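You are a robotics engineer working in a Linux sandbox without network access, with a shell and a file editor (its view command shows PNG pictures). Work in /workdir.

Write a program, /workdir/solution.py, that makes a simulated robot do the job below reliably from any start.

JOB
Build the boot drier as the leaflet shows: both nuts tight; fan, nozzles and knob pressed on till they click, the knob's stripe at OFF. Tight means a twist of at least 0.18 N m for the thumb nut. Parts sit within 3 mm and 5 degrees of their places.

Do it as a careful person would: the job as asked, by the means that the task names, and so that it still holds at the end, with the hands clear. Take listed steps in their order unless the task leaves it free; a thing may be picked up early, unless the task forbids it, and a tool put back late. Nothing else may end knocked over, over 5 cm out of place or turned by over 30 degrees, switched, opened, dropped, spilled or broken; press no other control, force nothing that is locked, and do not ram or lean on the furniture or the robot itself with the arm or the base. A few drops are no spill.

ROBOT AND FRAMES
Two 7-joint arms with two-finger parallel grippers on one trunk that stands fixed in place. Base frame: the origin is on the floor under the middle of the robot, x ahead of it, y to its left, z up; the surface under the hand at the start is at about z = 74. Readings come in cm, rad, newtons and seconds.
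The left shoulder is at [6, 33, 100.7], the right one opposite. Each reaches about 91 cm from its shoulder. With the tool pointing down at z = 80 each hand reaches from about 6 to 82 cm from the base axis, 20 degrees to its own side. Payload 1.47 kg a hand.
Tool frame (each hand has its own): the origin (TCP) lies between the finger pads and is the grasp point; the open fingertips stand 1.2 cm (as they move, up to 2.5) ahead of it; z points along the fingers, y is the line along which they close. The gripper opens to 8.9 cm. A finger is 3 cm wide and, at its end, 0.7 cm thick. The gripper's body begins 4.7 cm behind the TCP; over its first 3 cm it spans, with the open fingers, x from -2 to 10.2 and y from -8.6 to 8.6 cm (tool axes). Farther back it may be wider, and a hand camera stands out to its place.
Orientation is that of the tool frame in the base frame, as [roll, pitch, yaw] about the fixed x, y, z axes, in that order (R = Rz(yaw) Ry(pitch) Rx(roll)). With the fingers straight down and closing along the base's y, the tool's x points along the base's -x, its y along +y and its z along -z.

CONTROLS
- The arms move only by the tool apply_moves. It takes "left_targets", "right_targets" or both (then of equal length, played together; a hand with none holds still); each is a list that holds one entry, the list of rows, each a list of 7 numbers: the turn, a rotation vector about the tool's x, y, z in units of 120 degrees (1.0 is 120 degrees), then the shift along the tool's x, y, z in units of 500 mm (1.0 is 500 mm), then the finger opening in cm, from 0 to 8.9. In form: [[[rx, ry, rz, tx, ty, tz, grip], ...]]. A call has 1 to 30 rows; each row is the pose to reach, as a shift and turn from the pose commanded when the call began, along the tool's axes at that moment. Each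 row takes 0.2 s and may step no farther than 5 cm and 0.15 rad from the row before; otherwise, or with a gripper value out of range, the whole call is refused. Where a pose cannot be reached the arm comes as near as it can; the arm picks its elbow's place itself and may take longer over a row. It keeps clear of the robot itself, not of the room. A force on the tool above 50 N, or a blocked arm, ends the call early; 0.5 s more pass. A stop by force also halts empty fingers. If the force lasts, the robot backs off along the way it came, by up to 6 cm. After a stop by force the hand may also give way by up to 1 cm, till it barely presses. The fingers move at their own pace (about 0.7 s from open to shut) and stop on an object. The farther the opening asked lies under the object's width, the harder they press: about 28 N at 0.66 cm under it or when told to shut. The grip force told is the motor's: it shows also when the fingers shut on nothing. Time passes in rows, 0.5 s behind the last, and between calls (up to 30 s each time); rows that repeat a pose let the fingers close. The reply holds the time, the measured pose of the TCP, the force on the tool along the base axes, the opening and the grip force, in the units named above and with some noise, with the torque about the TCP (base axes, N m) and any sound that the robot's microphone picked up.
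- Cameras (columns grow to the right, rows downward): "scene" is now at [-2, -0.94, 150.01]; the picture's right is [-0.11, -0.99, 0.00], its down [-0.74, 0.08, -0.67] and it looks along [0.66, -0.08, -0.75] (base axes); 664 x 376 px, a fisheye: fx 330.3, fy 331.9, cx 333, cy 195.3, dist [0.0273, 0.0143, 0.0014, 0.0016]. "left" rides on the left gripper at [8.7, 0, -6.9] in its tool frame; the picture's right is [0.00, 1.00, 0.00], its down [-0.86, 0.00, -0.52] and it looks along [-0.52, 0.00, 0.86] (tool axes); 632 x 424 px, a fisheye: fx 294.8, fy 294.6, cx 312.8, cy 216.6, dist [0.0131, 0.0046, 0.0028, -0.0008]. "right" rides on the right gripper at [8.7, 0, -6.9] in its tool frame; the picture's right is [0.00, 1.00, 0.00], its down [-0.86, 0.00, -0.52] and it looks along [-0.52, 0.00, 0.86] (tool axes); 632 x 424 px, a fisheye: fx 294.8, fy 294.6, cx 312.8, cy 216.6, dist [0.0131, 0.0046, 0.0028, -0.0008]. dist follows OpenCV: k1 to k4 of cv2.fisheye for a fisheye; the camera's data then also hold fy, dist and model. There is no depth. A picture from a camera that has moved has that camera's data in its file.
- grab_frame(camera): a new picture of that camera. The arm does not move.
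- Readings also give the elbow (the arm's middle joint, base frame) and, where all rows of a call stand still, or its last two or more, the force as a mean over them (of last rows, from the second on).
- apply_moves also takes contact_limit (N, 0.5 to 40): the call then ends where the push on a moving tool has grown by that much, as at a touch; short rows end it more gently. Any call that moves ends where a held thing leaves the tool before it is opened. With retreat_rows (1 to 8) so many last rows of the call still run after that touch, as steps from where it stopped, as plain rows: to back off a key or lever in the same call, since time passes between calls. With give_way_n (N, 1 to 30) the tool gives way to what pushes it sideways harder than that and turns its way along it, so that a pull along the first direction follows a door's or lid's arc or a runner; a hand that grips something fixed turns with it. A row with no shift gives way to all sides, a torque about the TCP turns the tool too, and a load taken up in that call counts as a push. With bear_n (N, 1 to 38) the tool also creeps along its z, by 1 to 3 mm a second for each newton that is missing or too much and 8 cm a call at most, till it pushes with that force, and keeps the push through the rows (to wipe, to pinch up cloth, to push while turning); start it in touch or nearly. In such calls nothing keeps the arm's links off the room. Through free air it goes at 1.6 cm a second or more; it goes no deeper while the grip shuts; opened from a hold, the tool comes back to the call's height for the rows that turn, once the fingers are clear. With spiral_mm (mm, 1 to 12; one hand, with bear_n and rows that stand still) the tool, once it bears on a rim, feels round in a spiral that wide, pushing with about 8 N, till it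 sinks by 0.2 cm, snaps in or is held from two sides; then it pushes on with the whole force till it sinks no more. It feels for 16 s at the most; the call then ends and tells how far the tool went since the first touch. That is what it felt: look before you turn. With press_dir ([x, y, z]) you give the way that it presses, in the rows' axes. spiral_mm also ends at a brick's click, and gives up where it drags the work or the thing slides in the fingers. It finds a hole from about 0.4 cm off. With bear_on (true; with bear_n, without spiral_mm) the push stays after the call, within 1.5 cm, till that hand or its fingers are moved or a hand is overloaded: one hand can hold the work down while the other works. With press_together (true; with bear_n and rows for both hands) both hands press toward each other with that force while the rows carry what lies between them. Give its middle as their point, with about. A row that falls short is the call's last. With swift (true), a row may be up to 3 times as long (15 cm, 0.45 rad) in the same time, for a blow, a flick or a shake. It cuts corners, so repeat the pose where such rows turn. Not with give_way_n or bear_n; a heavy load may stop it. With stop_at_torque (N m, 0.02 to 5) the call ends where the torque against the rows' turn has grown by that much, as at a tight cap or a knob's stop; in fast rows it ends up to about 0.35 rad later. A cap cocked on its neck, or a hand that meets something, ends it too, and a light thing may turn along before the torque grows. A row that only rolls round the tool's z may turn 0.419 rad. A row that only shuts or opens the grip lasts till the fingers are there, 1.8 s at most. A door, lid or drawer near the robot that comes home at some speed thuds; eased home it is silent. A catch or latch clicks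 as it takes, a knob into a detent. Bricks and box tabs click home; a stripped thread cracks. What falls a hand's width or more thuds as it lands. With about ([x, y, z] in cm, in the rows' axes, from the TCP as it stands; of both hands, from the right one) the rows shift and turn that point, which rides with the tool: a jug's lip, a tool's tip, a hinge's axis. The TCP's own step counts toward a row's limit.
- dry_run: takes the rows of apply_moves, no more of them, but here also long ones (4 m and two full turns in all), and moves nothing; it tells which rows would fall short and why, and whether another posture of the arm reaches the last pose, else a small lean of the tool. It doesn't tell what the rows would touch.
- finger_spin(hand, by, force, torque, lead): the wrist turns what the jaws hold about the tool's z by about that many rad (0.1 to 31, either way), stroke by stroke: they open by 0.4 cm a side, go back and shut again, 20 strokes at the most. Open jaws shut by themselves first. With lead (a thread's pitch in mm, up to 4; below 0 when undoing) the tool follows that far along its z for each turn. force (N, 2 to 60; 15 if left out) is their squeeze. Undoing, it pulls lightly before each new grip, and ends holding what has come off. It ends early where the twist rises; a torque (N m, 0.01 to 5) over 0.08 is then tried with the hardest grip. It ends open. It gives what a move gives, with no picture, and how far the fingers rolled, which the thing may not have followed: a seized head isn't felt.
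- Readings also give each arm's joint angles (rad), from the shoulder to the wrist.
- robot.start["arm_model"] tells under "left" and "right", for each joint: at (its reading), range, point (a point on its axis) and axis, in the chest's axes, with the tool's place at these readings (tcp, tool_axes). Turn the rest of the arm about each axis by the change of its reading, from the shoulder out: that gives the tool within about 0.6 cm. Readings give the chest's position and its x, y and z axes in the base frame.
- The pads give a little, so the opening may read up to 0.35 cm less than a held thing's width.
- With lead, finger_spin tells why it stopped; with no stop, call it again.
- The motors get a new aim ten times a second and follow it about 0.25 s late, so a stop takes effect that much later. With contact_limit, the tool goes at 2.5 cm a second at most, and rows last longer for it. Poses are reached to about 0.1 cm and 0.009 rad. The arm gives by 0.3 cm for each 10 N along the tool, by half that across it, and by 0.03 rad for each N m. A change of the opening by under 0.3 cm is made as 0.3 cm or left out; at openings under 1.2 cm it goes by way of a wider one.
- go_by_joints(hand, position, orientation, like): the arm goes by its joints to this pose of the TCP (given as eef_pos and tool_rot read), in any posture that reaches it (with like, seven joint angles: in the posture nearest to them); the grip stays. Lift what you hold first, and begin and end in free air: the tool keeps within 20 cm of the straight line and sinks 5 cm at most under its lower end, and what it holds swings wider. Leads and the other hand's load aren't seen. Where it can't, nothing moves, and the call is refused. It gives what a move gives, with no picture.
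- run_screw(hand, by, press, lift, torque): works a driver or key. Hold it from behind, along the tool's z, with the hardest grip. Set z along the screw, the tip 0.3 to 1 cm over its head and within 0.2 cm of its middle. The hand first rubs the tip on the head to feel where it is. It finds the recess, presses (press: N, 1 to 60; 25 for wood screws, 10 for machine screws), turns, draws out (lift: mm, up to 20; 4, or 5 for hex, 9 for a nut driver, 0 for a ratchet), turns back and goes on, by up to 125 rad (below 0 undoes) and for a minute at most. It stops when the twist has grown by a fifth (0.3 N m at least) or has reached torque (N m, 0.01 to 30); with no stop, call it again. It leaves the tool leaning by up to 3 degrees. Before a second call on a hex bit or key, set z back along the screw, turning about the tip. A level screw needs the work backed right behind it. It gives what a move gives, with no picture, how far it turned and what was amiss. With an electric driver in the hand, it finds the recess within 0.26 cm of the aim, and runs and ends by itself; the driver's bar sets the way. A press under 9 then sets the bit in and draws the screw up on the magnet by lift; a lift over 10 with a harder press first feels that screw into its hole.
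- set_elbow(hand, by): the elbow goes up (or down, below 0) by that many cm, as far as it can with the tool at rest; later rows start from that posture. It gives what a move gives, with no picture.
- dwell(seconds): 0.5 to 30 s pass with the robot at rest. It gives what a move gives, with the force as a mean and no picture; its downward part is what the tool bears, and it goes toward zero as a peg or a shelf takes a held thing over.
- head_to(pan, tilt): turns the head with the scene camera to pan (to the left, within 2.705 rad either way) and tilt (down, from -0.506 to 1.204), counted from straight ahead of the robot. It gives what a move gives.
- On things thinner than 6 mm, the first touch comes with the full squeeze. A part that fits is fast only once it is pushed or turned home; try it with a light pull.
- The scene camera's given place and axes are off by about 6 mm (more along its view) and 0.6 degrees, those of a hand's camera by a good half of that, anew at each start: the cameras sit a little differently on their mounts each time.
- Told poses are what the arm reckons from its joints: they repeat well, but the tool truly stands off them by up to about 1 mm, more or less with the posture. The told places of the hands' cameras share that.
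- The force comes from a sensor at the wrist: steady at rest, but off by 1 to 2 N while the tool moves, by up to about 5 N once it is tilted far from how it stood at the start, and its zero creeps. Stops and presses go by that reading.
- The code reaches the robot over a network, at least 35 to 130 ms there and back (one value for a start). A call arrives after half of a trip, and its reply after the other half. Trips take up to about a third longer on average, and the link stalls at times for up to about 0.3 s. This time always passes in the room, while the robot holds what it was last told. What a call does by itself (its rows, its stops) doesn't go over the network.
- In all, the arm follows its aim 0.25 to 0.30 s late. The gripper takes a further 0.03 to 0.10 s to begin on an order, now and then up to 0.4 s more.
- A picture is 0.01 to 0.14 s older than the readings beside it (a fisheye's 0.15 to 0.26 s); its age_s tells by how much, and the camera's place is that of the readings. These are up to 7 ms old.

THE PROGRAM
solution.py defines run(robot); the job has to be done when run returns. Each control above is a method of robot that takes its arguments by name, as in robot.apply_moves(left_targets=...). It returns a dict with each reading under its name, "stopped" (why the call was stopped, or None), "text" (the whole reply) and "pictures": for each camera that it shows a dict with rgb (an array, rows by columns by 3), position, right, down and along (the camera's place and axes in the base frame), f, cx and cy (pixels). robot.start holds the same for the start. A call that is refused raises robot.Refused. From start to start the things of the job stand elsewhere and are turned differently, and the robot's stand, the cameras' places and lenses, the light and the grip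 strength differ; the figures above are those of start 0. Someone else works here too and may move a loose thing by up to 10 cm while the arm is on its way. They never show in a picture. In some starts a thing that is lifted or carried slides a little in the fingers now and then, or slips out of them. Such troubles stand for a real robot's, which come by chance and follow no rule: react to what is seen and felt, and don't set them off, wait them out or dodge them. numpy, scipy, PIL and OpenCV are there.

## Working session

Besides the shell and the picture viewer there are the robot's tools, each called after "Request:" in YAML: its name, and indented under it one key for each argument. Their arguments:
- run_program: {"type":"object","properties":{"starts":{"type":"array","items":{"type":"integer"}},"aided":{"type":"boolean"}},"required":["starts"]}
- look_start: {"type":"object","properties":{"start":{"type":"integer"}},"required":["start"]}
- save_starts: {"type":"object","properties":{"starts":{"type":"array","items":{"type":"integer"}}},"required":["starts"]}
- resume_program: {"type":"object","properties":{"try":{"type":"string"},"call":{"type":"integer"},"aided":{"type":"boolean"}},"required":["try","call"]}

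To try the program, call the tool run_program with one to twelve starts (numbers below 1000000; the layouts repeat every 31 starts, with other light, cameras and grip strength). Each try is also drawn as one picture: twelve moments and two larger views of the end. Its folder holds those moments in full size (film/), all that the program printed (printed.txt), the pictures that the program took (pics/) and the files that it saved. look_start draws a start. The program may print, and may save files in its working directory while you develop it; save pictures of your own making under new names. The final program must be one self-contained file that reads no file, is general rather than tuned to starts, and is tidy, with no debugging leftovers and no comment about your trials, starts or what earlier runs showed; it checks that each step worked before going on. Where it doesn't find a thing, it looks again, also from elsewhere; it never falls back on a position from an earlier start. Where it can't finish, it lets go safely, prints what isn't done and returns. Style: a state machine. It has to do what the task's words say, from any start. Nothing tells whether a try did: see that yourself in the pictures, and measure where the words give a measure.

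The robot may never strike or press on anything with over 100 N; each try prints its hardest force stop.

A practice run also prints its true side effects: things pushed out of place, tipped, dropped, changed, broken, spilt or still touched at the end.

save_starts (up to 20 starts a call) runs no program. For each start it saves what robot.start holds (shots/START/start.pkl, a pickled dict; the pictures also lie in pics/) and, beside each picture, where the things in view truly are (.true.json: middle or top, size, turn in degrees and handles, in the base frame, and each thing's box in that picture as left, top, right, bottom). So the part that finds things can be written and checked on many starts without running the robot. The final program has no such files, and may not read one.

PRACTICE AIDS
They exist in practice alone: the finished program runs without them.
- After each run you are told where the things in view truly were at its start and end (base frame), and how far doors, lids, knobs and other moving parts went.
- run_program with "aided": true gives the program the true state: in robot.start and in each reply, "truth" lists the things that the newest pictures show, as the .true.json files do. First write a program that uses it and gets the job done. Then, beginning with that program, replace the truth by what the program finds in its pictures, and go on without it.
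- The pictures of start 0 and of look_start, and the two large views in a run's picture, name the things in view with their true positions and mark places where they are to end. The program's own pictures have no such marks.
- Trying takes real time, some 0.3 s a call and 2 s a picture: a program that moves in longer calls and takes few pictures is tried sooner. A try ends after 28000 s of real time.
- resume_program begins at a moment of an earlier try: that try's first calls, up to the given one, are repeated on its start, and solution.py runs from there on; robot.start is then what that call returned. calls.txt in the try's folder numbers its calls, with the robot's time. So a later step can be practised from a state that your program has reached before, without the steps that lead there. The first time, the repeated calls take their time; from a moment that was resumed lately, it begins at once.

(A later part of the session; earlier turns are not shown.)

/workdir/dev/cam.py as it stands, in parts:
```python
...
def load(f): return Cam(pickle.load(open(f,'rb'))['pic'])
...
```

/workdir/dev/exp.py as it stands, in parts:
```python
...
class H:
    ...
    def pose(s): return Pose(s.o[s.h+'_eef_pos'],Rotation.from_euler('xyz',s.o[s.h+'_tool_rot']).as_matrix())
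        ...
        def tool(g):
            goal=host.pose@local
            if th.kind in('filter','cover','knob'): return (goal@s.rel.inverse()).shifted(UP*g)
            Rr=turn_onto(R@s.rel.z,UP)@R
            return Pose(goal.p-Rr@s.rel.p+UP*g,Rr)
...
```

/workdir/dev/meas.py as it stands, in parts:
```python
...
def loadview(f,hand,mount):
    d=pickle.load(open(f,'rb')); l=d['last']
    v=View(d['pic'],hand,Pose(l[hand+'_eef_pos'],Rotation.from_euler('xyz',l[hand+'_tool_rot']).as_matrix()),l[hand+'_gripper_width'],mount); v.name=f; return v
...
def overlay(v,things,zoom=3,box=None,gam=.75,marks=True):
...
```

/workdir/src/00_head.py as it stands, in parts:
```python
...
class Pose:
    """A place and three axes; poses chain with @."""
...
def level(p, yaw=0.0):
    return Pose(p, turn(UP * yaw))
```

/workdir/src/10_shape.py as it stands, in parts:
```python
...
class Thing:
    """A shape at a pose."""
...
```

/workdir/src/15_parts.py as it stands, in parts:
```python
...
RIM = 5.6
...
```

Request:
resume_program:
  try: "006_start11"
  call: 104
  aided: true

```text
start 11: the program ran to its end; ended at 421 s after 61 calls; force stops 0; side effects: none; picture: runs/007_start11/film.png
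truly, at the start (base frame, cm): boot drier base middle [52.0, 2.0, 77.8], turned -90.0 degrees; charcoal filter middle [47.5, 35.0, 77.1], turned 0.0 degrees; charcoal filter middle [38.1, 38.3, 77.1], turned -34.0 degrees; drier cover middle [60.0, 31.0, 77.1], turned -90.0 degrees; short air tube middle [57.0, -18.5, 80.0], turned -90.0 degrees; long air tube middle [64.0, -18.5, 82.5], turned -90.0 degrees; short air tube middle [62.6, -34.1, 80.0], turned 35.0 degrees; long air tube middle [64.0, -25.5, 82.5], turned -90.0 degrees; fan wheel middle [39.1, 21.2, 76.6], turned 25.0 degrees; thumb nut middle [58.4, -42.7, 74.7], turned 4.0 degrees; thumb nut middle [53.6, -42.2, 74.7], turned -89.0 degrees; air nozzle middle [50.2, -12.0, 75.8], turned 101.0 degrees; air nozzle middle [42.0, -15.6, 76.7], turned 41.0 degrees; air nozzle middle [48.0, -25.0, 77.3], turned -90.0 degrees; air nozzle middle [41.8, -23.0, 76.7], turned -52.0 degrees; timer knob middle [54.7, -33.1, 75.9], turned -95.0 degrees
truly, at the end (base frame, cm): boot drier base middle [51.8, 2.1, 77.8], turned -89.0 degrees; charcoal filter middle [54.2, 8.3, 77.1], turned -89.0 degrees; charcoal filter middle [54.3, -4.1, 77.1], turned -89.0 degrees; drier cover middle [54.3, 2.2, 81.0], turned -90.0 degrees; short air tube middle [57.0, -18.5, 80.0], turned -90.0 degrees; long air tube middle [64.0, -18.5, 82.5], turned -90.0 degrees; short air tube middle [62.6, -34.1, 80.0], turned 35.0 degrees; long air tube middle [64.0, -25.5, 82.5], turned -90.0 degrees; fan wheel middle [54.3, 2.1, 77.5], turned 33.0 degrees; thumb nut middle [54.4, -7.7, 80.8], turned -27.0 degrees; thumb nut middle [53.9, 9.7, 80.8], turned -115.0 degrees; air nozzle middle [50.2, -12.0, 75.8], turned 101.0 degrees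; air nozzle middle [42.0, -15.6, 76.7], turned 41.0 degrees; air nozzle middle [48.0, -25.0, 77.3], turned -90.0 degrees; air nozzle middle [41.8, -23.0, 76.7], turned -52.0 degrees; timer knob middle [54.7, -33.1, 75.9], turned -95.0 degrees
[54.4, -7.7, 80.8], -27.0, 0), ([53.6, -42.2, 74.7], -89.0, 0)]
seen nut 0.657826190653506 [ 53.39 -42.28  73.95] -88.99957578985568
   exact [-0.06  0.04  0.07] [0.03 0.23 0.11]
   shut time 377.1|p [53.33, -42.24, 77.11]|F [0.2, -0.1, -0.1]|mean force [0.31, -0.06, -0.17]|M [0.03, 0.04, 0.0]|w 2.6|g 27.5
   lift time 378.3|p [53.39, -42.32, 80.06]|F [0.1, -0.3, -0.7]|M [0.04, 0.03, 0.0]|w 2.6|g 28.5
inhand nut 0.79 [0.03 0.03 3.  ] moved [-0.05 -0.01 -0.15] [-0.01 -2.67 -0.  ]
host 0.66 [54.02  2.1  74.03] [-0.17 -0.1   0.01] -89.61102428749514
   exact [-0.03 -0.11 -0.03] [0.05 0.21 0.  ]
inhand nut 0.81 [0.03 0.   2.95] moved [ 0.   -0.03 -0.06] [-0.01 -0.76 -0.  ]
host 0.68 [54.01  2.09 74.04] [-0.   -0.01  0.  ] -89.69499006603442
   exact [-0.01 -0.04  0.06] [-0.14 -0.12  0.11]
seat [53.77 11.89 83.03]
   touch time 387.7|p [53.76, 11.91, 84.69]|F [0.5, 0.2, -0.2]|M [0.01, 0.05, -0.01]|w 2.6|g 28.0|stopped in row 4 (right hand) TOUCH
   spin wall 32 time 407.3|p [53.69, 11.93, 84.42]|F [0.1, 0.2, -0.1]|mean force [0.04, 0.06, -0.16]|M [-0.02, 0.03, 0.0]|w 0.0|g 22.6|fingers rolled 2.269|strokes 2|stopped the grip shut on nothing
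[([54.4, -7.7, 80.8], -27.0, 0), ([53.9, 9.7, 80.8], -115.0, 0)]
   spin wall 3 time 409.6|p [53.69, 11.93, 84.42]|F [0.0, 0.0, -0.1]|mean force [0.05, 0.06, -0.18]|M [0.0, 0.02, 0.0]|w 0.0|g 22.7|fingers rolled 0.0|strokes 0|stopped the jaws are shut, and hold nothing
[([54.4, -7.7, 80.8], -27.0, 0), ([53.9, 9.7, 80.8], -115.0, 0)]
   spin wall 3 time 411.9|p [53.69, 11.93, 84.42]|F [0.0, 0.1, -0.1]|mean force [0.05, 0.09, -0.19]|M [-0.01, 0.01, 0.0]|w 0.0|g 22.4|fingers rolled 0.0|strokes 0|stopped the jaws are shut, and hold nothing
[([54.4, -7.7, 80.8], -27.0, 0), ([53.9, 9.7, 80.8], -115.0, 0)]
   spin wall 3 time 414.1|p [53.68, 11.93, 84.42]|F [0.0, 0.1, -0.2]|mean force [0.05, 0.11, -0.21]|M [-0.02, 0.01, 0.0]|w 0.0|g 23.1|fingers rolled 0.0|strokes 0|stopped the jaws are shut, and hold nothing
[([54.4, -7.7, 80.8], -27.0, 0), ([53.9, 9.7, 80.8], -115.0, 0)]
   spin wall 3 time 416.4|p [53.69, 11.93, 84.42]|F [0.0, 0.1, -0.3]|mean force [0.06, 0.12, -0.2]|M [-0.02, 0.01, -0.01]|w 0.0|g 21.9|fingers rolled 0.0|strokes 0|stopped the jaws are shut, and hold nothing
[([54.4, -7.7, 80.8], -27.0, 0), ([53.9, 9.7, 80.8], -115.0, 0)]
   open time 417.7|p [53.68, 11.93, 84.42]|F [0.0, 0.1, -0.1]|mean force [0.04, 0.12, -0.19]|M [-0.01, 0.02, -0.01]|w 3.99|g 0.1
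[([54.4, -7.7, 80.8], -27.0, 0), ([53.9, 9.7, 80.8], -115.0, 0)]
```

```bash
cd /workdir; head -32 runs/007_start11/printed.txt | cut -c1-330; ls runs/007_start11/*.pkl | wc -l
cat > dev/ov.py <<'E'
exec(open('dev/meas.py').read()); exec(open('src/15_parts.py').read()); exec(open('src/30_fit.py').read())
def lv(f,h='right'):
    d=pickle.load(open(f,'rb')); return loadview(f,h,Pose(*d['mount']))
E
python3 - <<'E'
exec(open('dev/ov.py').read())
base=Thing('base',level([54.01,2.09,74.04],np.radians(-89.7))); cover=Thing('cover',base.pose@Pose([0,0,RIM]))
import glob
F=sorted(glob.glob('runs/007_start11/v*.pkl'))
a=lv(F[6]); 
k=[i for i,f in enumerate(F) if abs(lv(f).tool.p[1]-11.9)<.3]; print(k)
cv2.imwrite('pics/t.png',np.hstack([overlay(a,[base,cover],1.5,gam=.6),overlay(lv(F[k[1]]),[base,cover],1.5,gam=.6)]))
E
```

```text
calib 0.693620627360765 [54.18  2.24 74.  ] -89.47859564260514 [-0.32364006643816884, 0.14705639780222965, -0.015171571573480017] [-0.003204603682747825, 0.007098202225084106, 0.004370708807415587]
seen nut 0.6574352808280133 [ 58.25 -42.77  73.95] 4.000185714587436
   exact [ 0.   -0.   -0.03] [-0.09  0.11  0.  ]
   shut time 193.5|p [58.26, -42.77, 77.01]|F [0.2, -0.2, 0.0]|mean force [0.12, -0.21, -0.04]|M [0.04, 0.04, 0.0]|w 2.52|g 27.8
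   lift time 194.7|p [58.21, -42.76, 80.07]|F [0.1, -0.2, -0.3]|M [0.02, 0.03, 0.0]|w 2.52|g 27.8
inhand nut 0.80 [-0.09 -0.    2.89] moved [-0.08  0.   -0.16] [-0.   -2.54 -0.  ]
host 0.70 [54.2   2.25 74.02] [0.03 0.01 0.02] -90.06623957026808
   exact [-0.07  0.02  0.06] [0.13 0.26 0.  ]
inhand nut 0.82 [-0.01  0.02  2.88] moved [ 0.08  0.03 -0.02] [ 0.   -0.62  0.  ]
host 0.72 [54.19  2.2  74.03] [-0.01 -0.05  0.01] -89.9107713103852
   exact [0.03 0.04 0.09] [0.19 0.37 0.01]
seat [54.06 -7.57 82.95]
   touch time 206.6|p [54.15, -7.58, 83.7]|F [0.6, -1.4, -0.1]|M [-0.01, -0.01, -0.01]|w 2.48|g 28.6|stopped in row 12 (right hand) TOUCH
   spin wall 116 time 269.5|p [54.32, -7.6, 83.51]|F [0.0, -0.2, 0.0]|mean force [-0.11, -0.11, -0.18]|M [0.03, 0.0, 0.01]|w 3.8|g 0.1|fingers rolled 18.5|strokes 7
[([54.4, -7.6, 81.2], 20.0, 0), ([53.6, -42.2, 74.7], -89.0, 0)]
   spin wall 119 time 330.8|p [54.33, -7.6, 83.31]|F [0.2, 0.1, -0.2]|mean force [0.11, 0.02, -0.23]|M [-0.01, 0.03, 0.01]|w 3.8|g 0.1|fingers rolled 15.708|strokes 6
[([54.4, -7.6, 80.9], -161.0, 0), ([53.6, -42.2, 74.7], -89.0, 0)]
   spin wall 71 time 364.7|p [54.36, -7.61, 83.22]|F [0.1, 0.1, -0.1]|mean force [0.17, 0.06, -0.25]|M [-0.01, 0.03, -0.01]|w 3.8|g 0.0|fingers rolled 3.578|strokes 4|stopped the twist at the wrist rose to the torque asked for
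[([54.4, -7.7, 80.8], -27.0, 0), ([53.6, -42.2, 74.7], -89.0, 0)]
   open time 366.2|p [54.36, -7.61, 83.22]|F [0.0, -0.1, -0.1]|mean force [0.01, 0.05, -0.18]|M [0.03, 0.02, 0.0]|w 4.12|g 0.0
[([54.4, -7.7, 80.8], -27.0, 0), ([53.6, -42.2, 74.7], -89.0, 0)]
seen nut 0.657826190653506 [ 53.39 -42.28  73.95] -88.99957578985568
   exact [-0.06  0.04  0.07] [0.03 0.23 0.11]
   shut time 377.1|p [53.33, -42.24, 77.11]|F [0.2, -0.1, -0.1]|mean force [0.31, -0.06, -0.17]|M [0.03, 0.04, 0.0]|w 2.6|g 27.5
   lift time 378.3|p [53.39, -42.32, 80.06]|F [0.1, -0.3, -0.7]|M [0.04, 0.03, 0.0]|w 2.6|g 28.5
inhand nut 0.79 [0.03 0.03 3.  ] moved [-0.05 -0.01 -0.15] [-0.01 -2.67 -0.  ]
host 0.66 [54.02  2.1  74.03] [-0.17 -0.1   0.01] -89.61102428749514
   exact [-0.03 -0.11 -0.03] [0.05 0.21 0.  ]
inhand nut 0.81 [0.03 0.   2.95] moved [ 0.   -0.03 -0.06] [-0.01 -0.76 -0.  ]
host 0.68 [54.01  2.09 74.04] [-0.   -0.01  0.  ] -89.69499006603442
   exact [-0.01 -0.04  0.06] [-0.14 -0.12  0.11]
seat [53.77 11.89 83.03]
20
[12, 13, 14, 15, 16, 17, 18, 19]
```

View /workdir/pics/t.png

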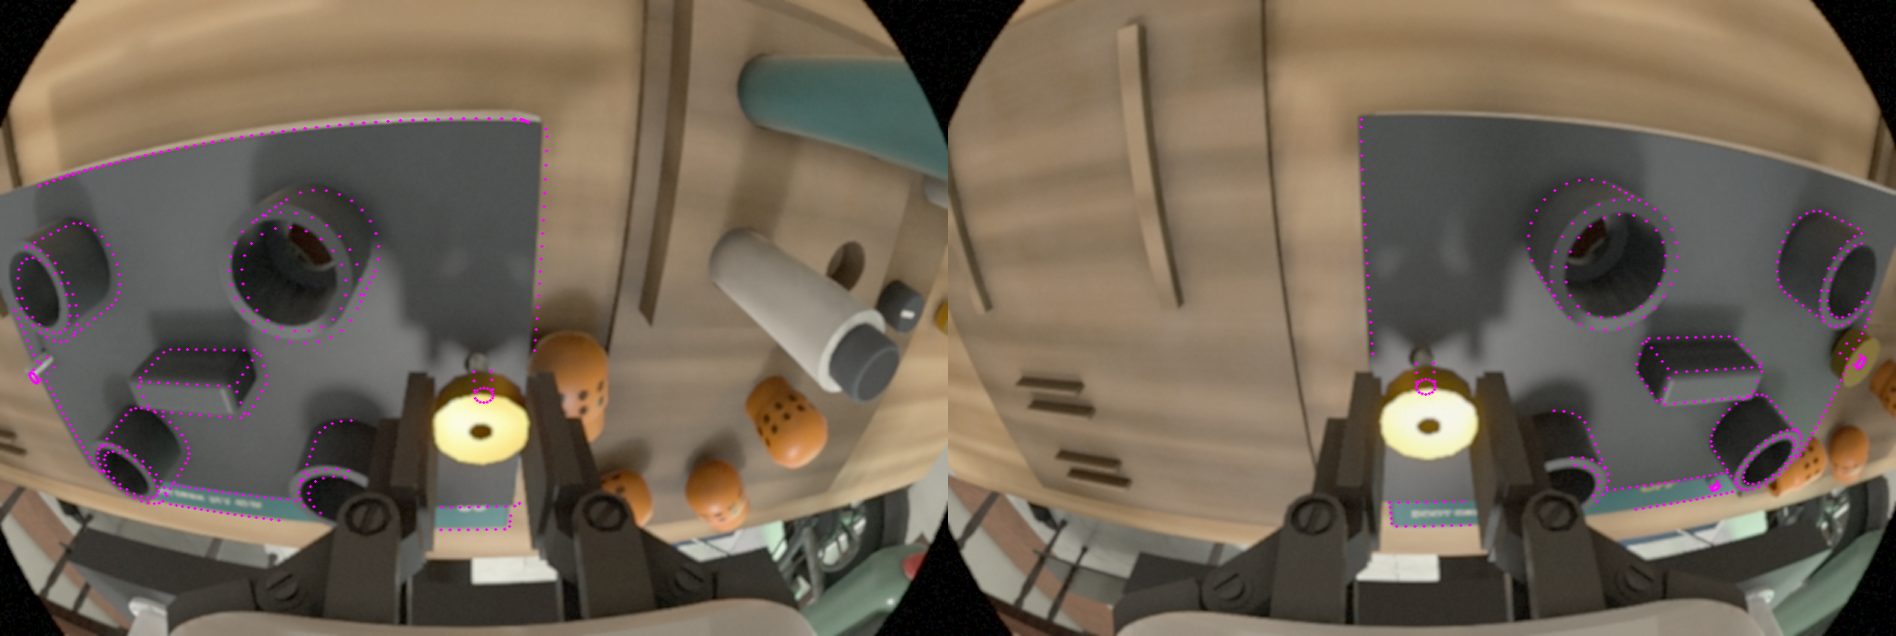

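```bash
cd /workdir; ls; wc -l src/* dev/*; cat src/00_head.py src/10_shape.py src/15_parts.py
```

```text
dev
pics
runs
shots
solution.py
src
start0
   78 src/00_head.py
  137 src/10_shape.py
   46 src/15_parts.py
   49 src/20_view.py
   64 src/30_fit.py
   64 src/50_kin.py
   45 dev/cam.py
   26 dev/e1.py
   17 dev/e2.py
   92 dev/exp.py
  127 dev/head.py
   73 dev/kin.py
   36 dev/lib0.py
    1 dev/lib1.py
   17 dev/lib2.py
    2 dev/m0.pkl
    0 dev/m11.pkl
   35 dev/m_base.py
   18 dev/m_small.py
   48 dev/m_small2.py
   80 dev/meas.py
    2 dev/mk.sh
    3 dev/ov.py
   23 dev/t_kin.py
 1083 total
"""Builds the boot drier: fan, filters, cover, nuts, knob, long tubes, short tubes, nozzles.

Lengths are in cm, angles in rad, forces in N. Every part is found in the hand cameras' pictures by
fitting its shape, and every step is a state that checks its own result before the next one begins.
"""
import itertools

import cv2
import numpy as np
from scipy import ndimage
from scipy.spatial.transform import Rotation

UP = np.array([0.0, 0.0, 1.0])
HANDS = ("left", "right")


# ---------------------------------------------------------------- geometry

def unit(v):
    v = np.asarray(v, float)
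    return v / (np.linalg.norm(v, axis=-1, keepdims=True) + 1e-12)


def turn(vector):
    return Rotation.from_rotvec(vector).as_matrix()


def turn_vector(R):
    return Rotation.from_matrix(R).as_rotvec()


def turn_onto(a, b):
    """The smallest turn that takes direction a to direction b."""
    axis = np.cross(a, b)
    if np.linalg.norm(axis) < 1e-9:
        axis = 1e-9 * unit(np.cross(a, [0.6, 0.7, 0.39]))
    return turn(unit(axis * 1e6) * np.arctan2(np.linalg.norm(axis), np.dot(a, b)))


def angle_between(a, b):
    return float(np.arccos(np.clip(np.dot(unit(a), unit(b)), -1, 1)))


class Pose:
    """A place and three axes; poses chain with @."""

    def __init__(self, p=(0, 0, 0), R=None):
        self.p = np.array(p, float)
        self.R = np.eye(3) if R is None else np.array(R, float)

    def __matmul__(self, other):
        return Pose(self.R @ other.p + self.p, self.R @ other.R)

    def inverse(self):
        return Pose(-self.R.T @ self.p, self.R.T)

    def out(self, points):
        return np.asarray(points, float) @ self.R.T + self.p

    def into(self, points):
        return (np.asarray(points, float) - self.p) @ self.R

    def shifted(self, shift):
        return Pose(self.p + shift, self.R)

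    @property
    def z(self):
        return self.R[:, 2]

    @property
    def yaw(self):
        return float(np.arctan2(self.R[1, 0], self.R[0, 0]))


def level(p, yaw=0.0):
    return Pose(p, turn(UP * yaw))


PAINTS = ("mark", "white", "teal", "dark", "orange", "green", "brass", "wood")


class Shape:
    """A solid of boxes and turned bodies, with the edges that a camera can see on it.

    A box is (paint, x, y, half x, half y, bottom, top), a turned body (paint, x, y, [(radius, z), ...]),
    and a ring (x, y, radius, z, facing) is the rim of a hole in a face that looks up (1) or down (-1).
    """

    def __init__(self, boxes=(), turned=(), rings=(), pitch=0.3):
        self.boxes = np.array([(x, y, (a + b) / 2, hx, hy, (b - a) / 2)
                               for _, x, y, hx, hy, a, b in boxes]).reshape(-1, 6)
        self.cones = np.array([(x, y, r, a, s, b, PAINTS.index(paint)) for paint, x, y, line in turned
                               for (r, a), (s, b) in zip(line, line[1:]) if b > a]).reshape(-1, 7)
        x, y, r, a, s, b = self.cones.T[:6]
        self.rods = np.stack([x, y, (a + b) / 2, np.minimum(r, s), np.maximum(r, s), (b - a) / 2], 1)
        self.pitch, self.runs = pitch, []
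        for (paint, *_), box in zip(boxes, self.boxes):
            self.add_box_edges(paint, box[:3], box[3:])
        for paint, x, y, line in turned:
            line = np.array([(0, line[0][1])] + list(line) + [(0, line[-1][1])], float)
            normals = unit(np.diff(line, axis=0))[:, ::-1] * [1, -1]
            for (r, z), below, above in zip(line[1:-1], normals, normals[1:]):
                self.add_circle(paint, x, y, r, z, below, above)
        for x, y, r, z, facing in rings:
            self.add_circle("mark", x, y, r, z, (0, facing), (0, facing))
        self.points, self.along, self.face_a, self.face_b, self.paint = (np.concatenate(c) for c in zip(*self.runs))
        self.sharp = ((self.face_a * self.face_b).sum(1) < 0.6) | (self.paint == PAINTS.index("mark"))
        self.middle = (self.points.min(0) + self.points.max(0)) / 2
        self.radius = np.linalg.norm(self.points - self.middle, axis=1).max()

    def add_run(self, paint, *columns):
        n = len(columns[0])
        self.runs.append([np.broadcast_to(c, (n, 3)) for c in columns] + [np.full(n, PAINTS.index(paint))])

    def add_box_edges(self, paint, middle, half):
        for k, sa, sb in itertools.product(range(3), (-1, 1), (-1, 1)):
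            along, a, b = np.roll(np.eye(3), -k, axis=0) * [[1], [sa], [sb]]
            n = max(1, round(2 * half[k] / self.pitch))
            spread = (np.arange(n)[:, None] + 0.5) * 2 / n - 1
            self.add_run(paint, middle + (a + b + spread * along) * half, along, a, b)

    def add_circle(self, paint, x, y, r, z, below, above):
        t = np.linspace(0, 2 * np.pi, max(16, round(2 * np.pi * r / self.pitch)), endpoint=False)
        out = np.stack([np.cos(t), np.sin(t), 0 * t], 1)
        self.add_run(paint, (x, y, z) + r * out, np.cross(UP, out),
                     below[0] * out + below[1] * UP, above[0] * out + above[1] * UP)

    def distance(self, P):
        """Signed distance of points from the surface."""
        P = P[..., None, :]
        best = np.full(P.shape[:-2], np.inf)
        gaps = [np.abs(P - self.boxes[:, :3]) - self.boxes[:, 3:]]
        d = P - self.rods[:, :3]
        gaps.append(np.stack([np.hypot(d[..., 0], d[..., 1]) - self.rods[:, 4], np.abs(d[..., 2]) - self.rods[:, 5]], -1))
        for gap in gaps:
            if gap.size:
                best = np.minimum(best, (np.linalg.norm(np.maximum(gap, 0), axis=-1) + np.minimum(gap.max(-1), 0)).min(-1))
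        return best

    def hides(self, P, eye, grow=0.0):
        """Which points this solid, grown by so much, hides from the eye."""
        d = (eye - P + 1e-9)[:, None]
        o = P[:, None] - self.boxes[:, :3]
        mid, half = -o / d, np.maximum(self.boxes[:, 3:] + grow, 0) / np.abs(d)
        hidden = (np.maximum((mid - half).max(-1), 0) < np.minimum((mid + half).min(-1), 1)).any(1)
        o = P[:, None] - self.rods[:, :3]
        dd = (d[..., :2] ** 2).sum(-1)
        mid = -(o[..., :2] * d[..., :2]).sum(-1) / dd
        half = mid ** 2 - ((o[..., :2] ** 2).sum(-1) - np.maximum(self.rods[:, 3] + grow, 0) ** 2) / dd
        half = np.sqrt(np.maximum(half, 0))
        z_mid, z_half = -o[..., 2] / d[..., 2], (self.rods[:, 5] + grow / 3) / np.abs(d[..., 2])
        enter, leave = np.maximum(mid - half, z_mid - z_half), np.minimum(mid + half, z_mid + z_half)
        return hidden | (np.maximum(enter, 0) < np.minimum(leave, 1)).any(1)

    def edges(self, eye):
        """Points on the visible edges, their directions, the way out of the outline (zero on creases), their paints."""
        sight = unit(eye - self.points)
        a, b = (self.face_a * sight).sum(1), (self.face_b * sight).sum(1)
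        outline = (a > 0) != (b > 0)
        keep = outline | ((a > 0.08) & (b > 0.08) & self.sharp)
        found = [(self.points[keep], self.along[keep], ((self.face_a + self.face_b) * outline[:, None])[keep], self.paint[keep])]
        for x, y, r, low, s, high, paint in self.cones:
            e = eye - (x, y, low)
            cosine = (r + (s - r) / (high - low) * e[2]) / (np.hypot(e[0], e[1]) + 1e-9)
            if abs(cosine) < 0.97:
                n = max(1, round(np.hypot(high - low, s - r) / self.pitch))
                for t in np.arctan2(e[1], e[0]) + np.array([-1, 1]) * np.arccos(cosine):
                    out = np.array([np.cos(t), np.sin(t), 0])
                    run = (s - r) * out + (high - low) * UP
                    points = (x, y, low) + r * out + (np.arange(n)[:, None] + 0.5) / n * run
                    normal = (high - low) * out - (s - r) * UP
                    found.append((points, np.tile(unit(run), (n, 1)), np.tile(unit(normal), (n, 1)), np.full(n, int(paint))))
        points, along, outward, paint = (np.concatenate(c) for c in zip(*found))
        seen = ~self.hides(points, eye, -0.06)
        return points[seen], along[seen], outward[seen], paint[seen]


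class Thing:
    """A shape at a pose."""

    def __init__(self, kind, pose, shape=None):
        self.kind, self.pose, self.shape = kind, pose, shape or SHAPES[kind]

    @property
    def middle(self):
        return self.pose.out(self.shape.middle)

    def distance(self, points):
        return self.shape.distance(self.pose.into(points))

    def hides(self, points, eye, grow=0.0):
        sight = eye - points
        share = np.clip(((self.middle - points) * sight).sum(1) / (sight ** 2).sum(1), 0, 1)
        near = np.linalg.norm(points + share[:, None] * sight - self.middle, axis=1) < self.shape.radius + 1
        near[near] = self.shape.hides(self.pose.into(points[near]), self.pose.into(eye), grow)
        return near


def tip_ahead(opening):
    """How far the fingertips stand ahead of the TCP; they swing forward as they close."""
    return np.sqrt(5.5 ** 2 - (opening / 2 - 0.89) ** 2) - 3.0


def gripper_boxes(opening):
    tip, side = tip_ahead(opening), opening / 2
    boxes = [("mark", 0, 0, 2.5, 5.1, -9, -4.7), ("mark", 0, 0, 3.7, 5.0, -15.5, -9), ("mark", -4.6, 0, 1.3, 1.8, -11.9, -8)]
    for s in (-1, 1):
        boxes += [("mark", 0, s * (side + 0.35), 1.5, 0.35, tip - 1.1, tip),
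                  ("mark", 0, s * (side + 0.65), 1.5, 0.65, tip - 4.2, tip - 1.1),
                  ("mark", 0, s * (side + 0.8), 1.45, 0.8, tip - 7.5, tip - 4.2),
                  ("mark", 0, s * (side + 1.9), 0.75, 0.8, tip - 7.5, tip - 4.6),
                  ("mark", 0, s * (side + 3.4), 0.75, 0.9, tip - 8.6, tip - 5.7)]
    return boxes


# ---------------------------------------------------------------- the parts
# The base's x runs along its length and its y away from the timer panel; a turned part's z is its axis, upright as built.

RIM = 5.6
STUDS = [(-9.8, 0.0), (9.8, 0.0)]
SLOTS = [-6.2, 6.2]
TIMER = (7.0, -10.2)
BACK_SOCKETS = [(-5.0, 4.2), (5.0, 4.2)]
FRONT_SOCKETS = [(-5.0, -4.2), (5.0, -4.2)]

SHAPES = {
    "base": Shape(
        [("white", 0, 0, 11.5, 7.5, 0, 0.9), ("teal", 0, -10, 11.5, 2.5, 0, 3.85)]
        + [("white", 0, s * 7.3, 11.5, 0.2, 0, RIM) for s in (-1, 1)]
        + [("white", s * 11.3, 0, 0.2, 7.5, 0, RIM) for s in (-1, 1)]
        + [("mark", x + d, y, 0.17, 0.5, 0.9, 4.5) for x in SLOTS for d in (-0.92, 0.92) for y in (-6.7, 6.7)],
        [("mark", 0, 0, [(2.0, 0.9), (2.0, 1.78)]), ("mark", 0, 0, [(0.26, 1.78), (0.26, 2.55)]),
         ("mark", *TIMER, [(0.26, 3.85), (0.26, 4.9)])]
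        + [("mark", *at, [(0.8, 0.9), (0.8, RIM)]) for at in STUDS]
        + [("mark", *at, [(0.28, RIM), (0.28, 7.6)]) for at in STUDS], pitch=0.5),
}


def tube_shape(paint, length):
    return Shape(turned=[(paint, 0, 0, [(1.27, 0), (1.39, 0.3), (1.39, length - 1.2)]),
                         ("dark", 0, 0, [(1.0, length - 1.2), (1.0, length)])])


SHAPES.update({
    "fan": Shape(turned=[("orange", 0, 0, [(3.8, 0), (3.8, 0.22)]), ("mark", 0, 0, [(0.89, 0.22), (0.89, 3.4)])],
                 rings=[(0, 0, 0.28, 3.4, 1)], pitch=0.2),
    "filter": Shape([("green", 0, 0, 0.7, 7.05, 0, 4.45)]),
    "cover": Shape([("dark", 0, 0, 11.5, 7.5, 0, 0.45), ("mark", 0, 0, 2.1, 0.65, 0.45, 2.55)],
                   [("mark", *at, [(1.78, 0.45), (1.78, 2.9)]) for at in BACK_SOCKETS + FRONT_SOCKETS],
                   [(*at, 1.41, 2.9, 1) for at in BACK_SOCKETS + FRONT_SOCKETS] + [(*at, 0.33, 0.45, 1) for at in STUDS],
                   pitch=0.4),
    "nut": Shape(turned=[("brass", 0, 0, [(0.7, 0), (0.7, 0.5)]), ("brass", 0, 0, [(1.27, 0.5), (1.27, 1.5)])],
                 rings=[(0, 0, 0.29, 1.5, 1), (0, 0, 0.29, 0, -1)], pitch=0.15),
    "knob": Shape(turned=[("dark", 0, 0, [(1.38, 0), (1.28, 2.0)])], pitch=0.15),
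    "long tube": tube_shape("teal", 15.2),
    "short tube": tube_shape("white", 10.2),
    "nozzle": Shape(turned=[("orange", 0, 0, [(1.6, 0), (1.6, 1.2), (1.8, 1.8), (1.8, 3.83), (1.4, 4.52), (0.7, 4.8)])],
                    rings=[(0, 0, 1.07, 0, -1)], pitch=0.2),
})
```

```bash
cd /workdir; cat src/20_view.py src/30_fit.py src/50_kin.py
```

```text
# ---------------------------------------------------------------- pictures

class View:
    """One picture of a hand camera; mount is the camera's true pose relative to the told one."""

    def __init__(self, picture, hand, tool, opening, mount):
        axes = np.stack([picture["right"], picture["down"], picture["along"]], 1)
        self.told = Pose(picture["position"], Rotation.from_matrix(axes).as_matrix())
        self.hand, self.tool, self.mount = hand, tool, mount
        self.focal = np.array([picture["f"], picture["fy"]])
        self.centre = np.array([picture["cx"], picture["cy"]])
        self.lens = np.r_[picture["dist"][::-1], 1.0]
        self.rgb = picture["rgb"]
        self.smooth = cv2.GaussianBlur(self.rgb.astype(np.float32), (0, 0), 0.6)
        self.gripper = Thing("gripper", tool, Shape(gripper_boxes(opening), pitch=5))

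    @property
    def camera(self):
        return self.told @ self.mount

    def pixels(self, points):
        q = self.camera.into(points)
        r = np.hypot(q[..., 0], q[..., 1]) + 1e-9
        t = np.minimum(np.arctan2(r, q[..., 2]), 1.6)
        return self.centre + self.focal * q[..., :2] * (t * np.polyval(self.lens, t * t) / r)[..., None]

    def rays(self, pixels):
        q = (np.asarray(pixels, float) - self.centre) / self.focal
        t = bent = np.linalg.norm(q, axis=-1, keepdims=True) + 1e-9
        for _ in range(5):
            t = bent / np.polyval(self.lens, t * t)
        return np.concatenate([np.sin(t) * q / bent, np.cos(t)], -1) @ self.camera.R.T

    def shows(self, points, others=(), grow=0.15):
        """Which points lie in the picture, hidden neither by the gripper nor by the other things."""
        uv, eye = self.pixels(points), self.camera.p
        seen = ((uv > 6) & (uv < np.array(self.rgb.shape[1::-1]) - 7)).all(1)
        seen &= np.linalg.norm((uv - self.centre) / self.focal, axis=1) < 1.03
        for thing in [self.gripper, *others]:
            seen[seen] = ~thing.hides(points[seen], eye, grow)
        return seen


def sample(image, uv):
    """The image at an (n, m) table of pixel places."""
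    uv = uv.astype(np.float32)
    return cv2.remap(image, uv[..., 0], uv[..., 1], cv2.INTER_LINEAR, borderMode=cv2.BORDER_REPLICATE)


def edge_evidence(view, thing, others, reach):
    """For each visible edge point of the thing: how its picture moves with it, and the edges seen across it."""
    points, along, outward, paint = thing.shape.edges(thing.pose.into(view.camera.p))
    points = thing.pose.out(points)
    seen = view.shows(points, others)
    if seen.sum() < 6:
        return None
    points, along, outward, paint = points[seen], along[seen], outward[seen], paint[seen]
    uv = view.pixels(points)
    slope = np.stack([view.pixels(points + 0.01 * e) - uv for e in np.eye(3)], 2) / 0.01
    tangent = unit((slope @ (along @ thing.pose.R.T)[..., None])[..., 0])
    normal = tangent[:, ::-1] * [1, -1]
    offsets = np.arange(-reach - 2, reach + 2.1, 0.5)
    line = uv[:, None] + offsets[:, None] * normal[:, None]
    colours = sum(sample(view.smooth, line + k * tangent[:, None]) for k in (-1.2, 0, 1.2)) / 3
    step = np.linalg.norm(colours[:, 2:] - colours[:, :-2], axis=2) / np.sqrt(colours[:, 1:-1].mean(2) / 100 + 0.1)
    step = ndimage.gaussian_filter1d(step, 0.8, axis=1)
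    a, b, c = step[:, :-2], step[:, 1:-1], step[:, 2:]
    peak = (b > a) & (b >= c)
    place = np.where(peak, offsets[2:-2] + 0.25 * (a - c) / np.minimum(a - 2 * b + c, -1e-6), 0)
    strength = peak * (b ** 2 / (b ** 2 + 64)) ** 2
    return points, (normal[..., None] * slope).sum(1), place, strength


def fit(views, thing, slack, others=(), widths=(3, 1.5, 1, 0.7), axes=np.eye(3), calibrate=False):
    """Moves the thing till its edges lie on those in the views; returns the share of its edges found.

    slack is how far it may shift along and turn about the axes. Each view may be a little off as well,
    and with calibrate the camera's mount is found in the same go.
    """
    first, mount = thing.pose, views[0].mount
    old_mount = Pose(mount.p, mount.R)
    wobble = [0.03] * 3 + [0.0008] * 3 if len(views) > 1 else [1e-5] * 6
    prior = 1 / np.r_[slack, [0.6] * 3 + [0.01] * 3 if calibrate else [1e-6] * 6, wobble * len(views)] ** 2
    total, support = np.zeros(len(prior)), 0.0
    for width in widths:
        table = []
        for k, view in enumerate(views):
            evidence = edge_evidence(view, thing, others, int(3 * width + 2))
            if evidence is not None:
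                points, push, place, strength = evidence
                camera, J = view.camera, np.zeros((len(points), len(prior)))
                J[:, :6] = np.hstack([push @ axes, np.cross(points - thing.middle, push) @ axes])
                J[:, 6:12] = -np.hstack([push @ camera.R, np.cross(points - camera.p, push) @ camera.R])
                J[:, 12 + 6 * k:18 + 6 * k] = J[:, 6:12]
                table.append((J, place + (J[:, :12] @ total[:12])[:, None], strength))
        if not table:
            return 0.0
        J, place, strength = (np.concatenate(c) for c in zip(*table))
        for _ in range(8):
            match = strength * np.exp(-0.5 * ((place - (J @ total)[:, None]) / width) ** 2)
            found = match.sum(1)
            weight = 0.3 * found / (found + 0.15) / max(1.0, width)
            wanted = (match * place).sum(1) / (found + 1e-9)
            total = np.linalg.solve(J.T @ (J * weight[:, None]) + np.diag(prior), J.T @ (weight * wanted))
        support = float(np.mean(found / (found + 0.15)))
        R = turn(axes @ total[3:6]) @ first.R
        thing.pose = Pose(first.out(thing.shape.middle) + axes @ total[:3] - R @ thing.shape.middle, R)
        if calibrate:
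            better = old_mount @ Pose(total[6:9], turn(total[9:12]))
            mount.p, mount.R = better.p, better.R
    return support


# ---------------------------------------------------------------- the arms

class Kinematics:
    """Forward and inverse kinematics of one arm, for many poses at once."""

    def __init__(self, model, chest, chest_axes):
        C = np.array(chest_axes, float).T
        points = np.array(model["point"], float) @ C.T + chest
        axes = unit(np.array(model["axis"], float) @ C.T)
        tcp = C @ np.array(model["tcp"], float) + chest
        tool = Rotation.from_matrix(C @ np.array(model["tool_axes"], float).T).as_matrix()
        for j in range(6, -1, -1):
            R = turn(-model["at"][j] * axes[j])
            points[j + 1:] = (points[j + 1:] - points[j]) @ R.T + points[j]
            axes[j + 1:] = axes[j + 1:] @ R.T
            tcp, tool = R @ (tcp - points[j]) + points[j], R @ tool
        self.points, self.axes, self.tcp, self.tool = points, axes, tcp, tool
        self.cross = np.cross(np.eye(3)[None], axes[:, None])
        self.low, self.high = np.array(model["range"], float).T

    def forward(self, q):
        """Tool position and axes, and each joint's point and axis, for q of shape (n, 7)."""
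        R = np.broadcast_to(np.eye(3), (len(q), 3, 3))
        at, points, axes = np.broadcast_to(self.points[0], (len(q), 3)), [], []
        for j in range(7):
            points.append(at)
            axes.append(R @ self.axes[j])
            K = self.cross[j]
            R = R @ (np.eye(3) + np.sin(q[:, j, None, None]) * K + (1 - np.cos(q[:, j, None, None])) * (K @ K))
            at = at + R @ ((self.points[j + 1] if j < 6 else self.tcp) - self.points[j])
        return at, R @ self.tool, np.stack(points, 1), np.stack(axes, 1)

    def track(self, q, p, R, steps=25, settle=0.0):
        """Joint angles near q for the poses, and whether each was reached."""
        q = q.copy()
        for k in range(steps + 1):
            at, axes_now, points, axes = self.forward(q)
            error = np.hstack([(p - at) / 25, turn_vector(R @ axes_now.transpose(0, 2, 1))])
            if k == steps:
                return q, np.abs(error).max(1) < 0.004
            J = np.concatenate([np.cross(axes, at[:, None] - points) / 25, axes], 2).transpose(0, 2, 1)
            inverse = J.transpose(0, 2, 1) @ np.linalg.inv(J @ J.transpose(0, 2, 1) + 0.002 * np.eye(6))
            step = (inverse @ error[..., None])[..., 0]
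            if settle and k < steps - 6:
                pull = 2 * (np.maximum(self.low + 0.5 - q, 0) - np.maximum(q - self.high + 0.5, 0))
                pull[:, 2] -= 0.6 * q[:, 2]
                step += settle * (pull - (inverse @ (J @ pull[..., None]))[..., 0])
            step *= np.minimum(1, 0.5 / (np.abs(step).max(1, keepdims=True) + 1e-9))
            q = np.clip(q + step, self.low + 0.05, self.high - 0.05)

    def solve(self, p, R):
        """An elbow-up posture for each pose, and whether it reaches it."""
        p, R = np.reshape(p, (-1, 3)), np.reshape(R, (-1, 3, 3))
        out = p - 20 * R[:, :, 2] - self.points[0]
        q = np.tile([0, 0.35, 0, 1.5, 0, 1.3, 0.0], (len(p), 1))
        ahead = self.forward(q[:1])[0][0] - self.points[0]
        q[:, 0] = self.axes[0][2] * (np.arctan2(out[:, 1], out[:, 0]) - np.arctan2(ahead[1], ahead[0]))
        _, now, _, axes = self.forward(q)
        level = Rotation.from_rotvec(np.cross(R[:, :, 2], now[:, :, 2])).as_matrix() @ R
        q[:, 6] = np.arctan2((np.cross(now[:, :, 0], level[:, :, 0]) * axes[:, 6]).sum(1),
                             (now[:, :, 0] * level[:, :, 0]).sum(1))
        return self.track(np.clip(q, self.low + 0.1, self.high - 0.1), p, R, 30, 0.6)
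```

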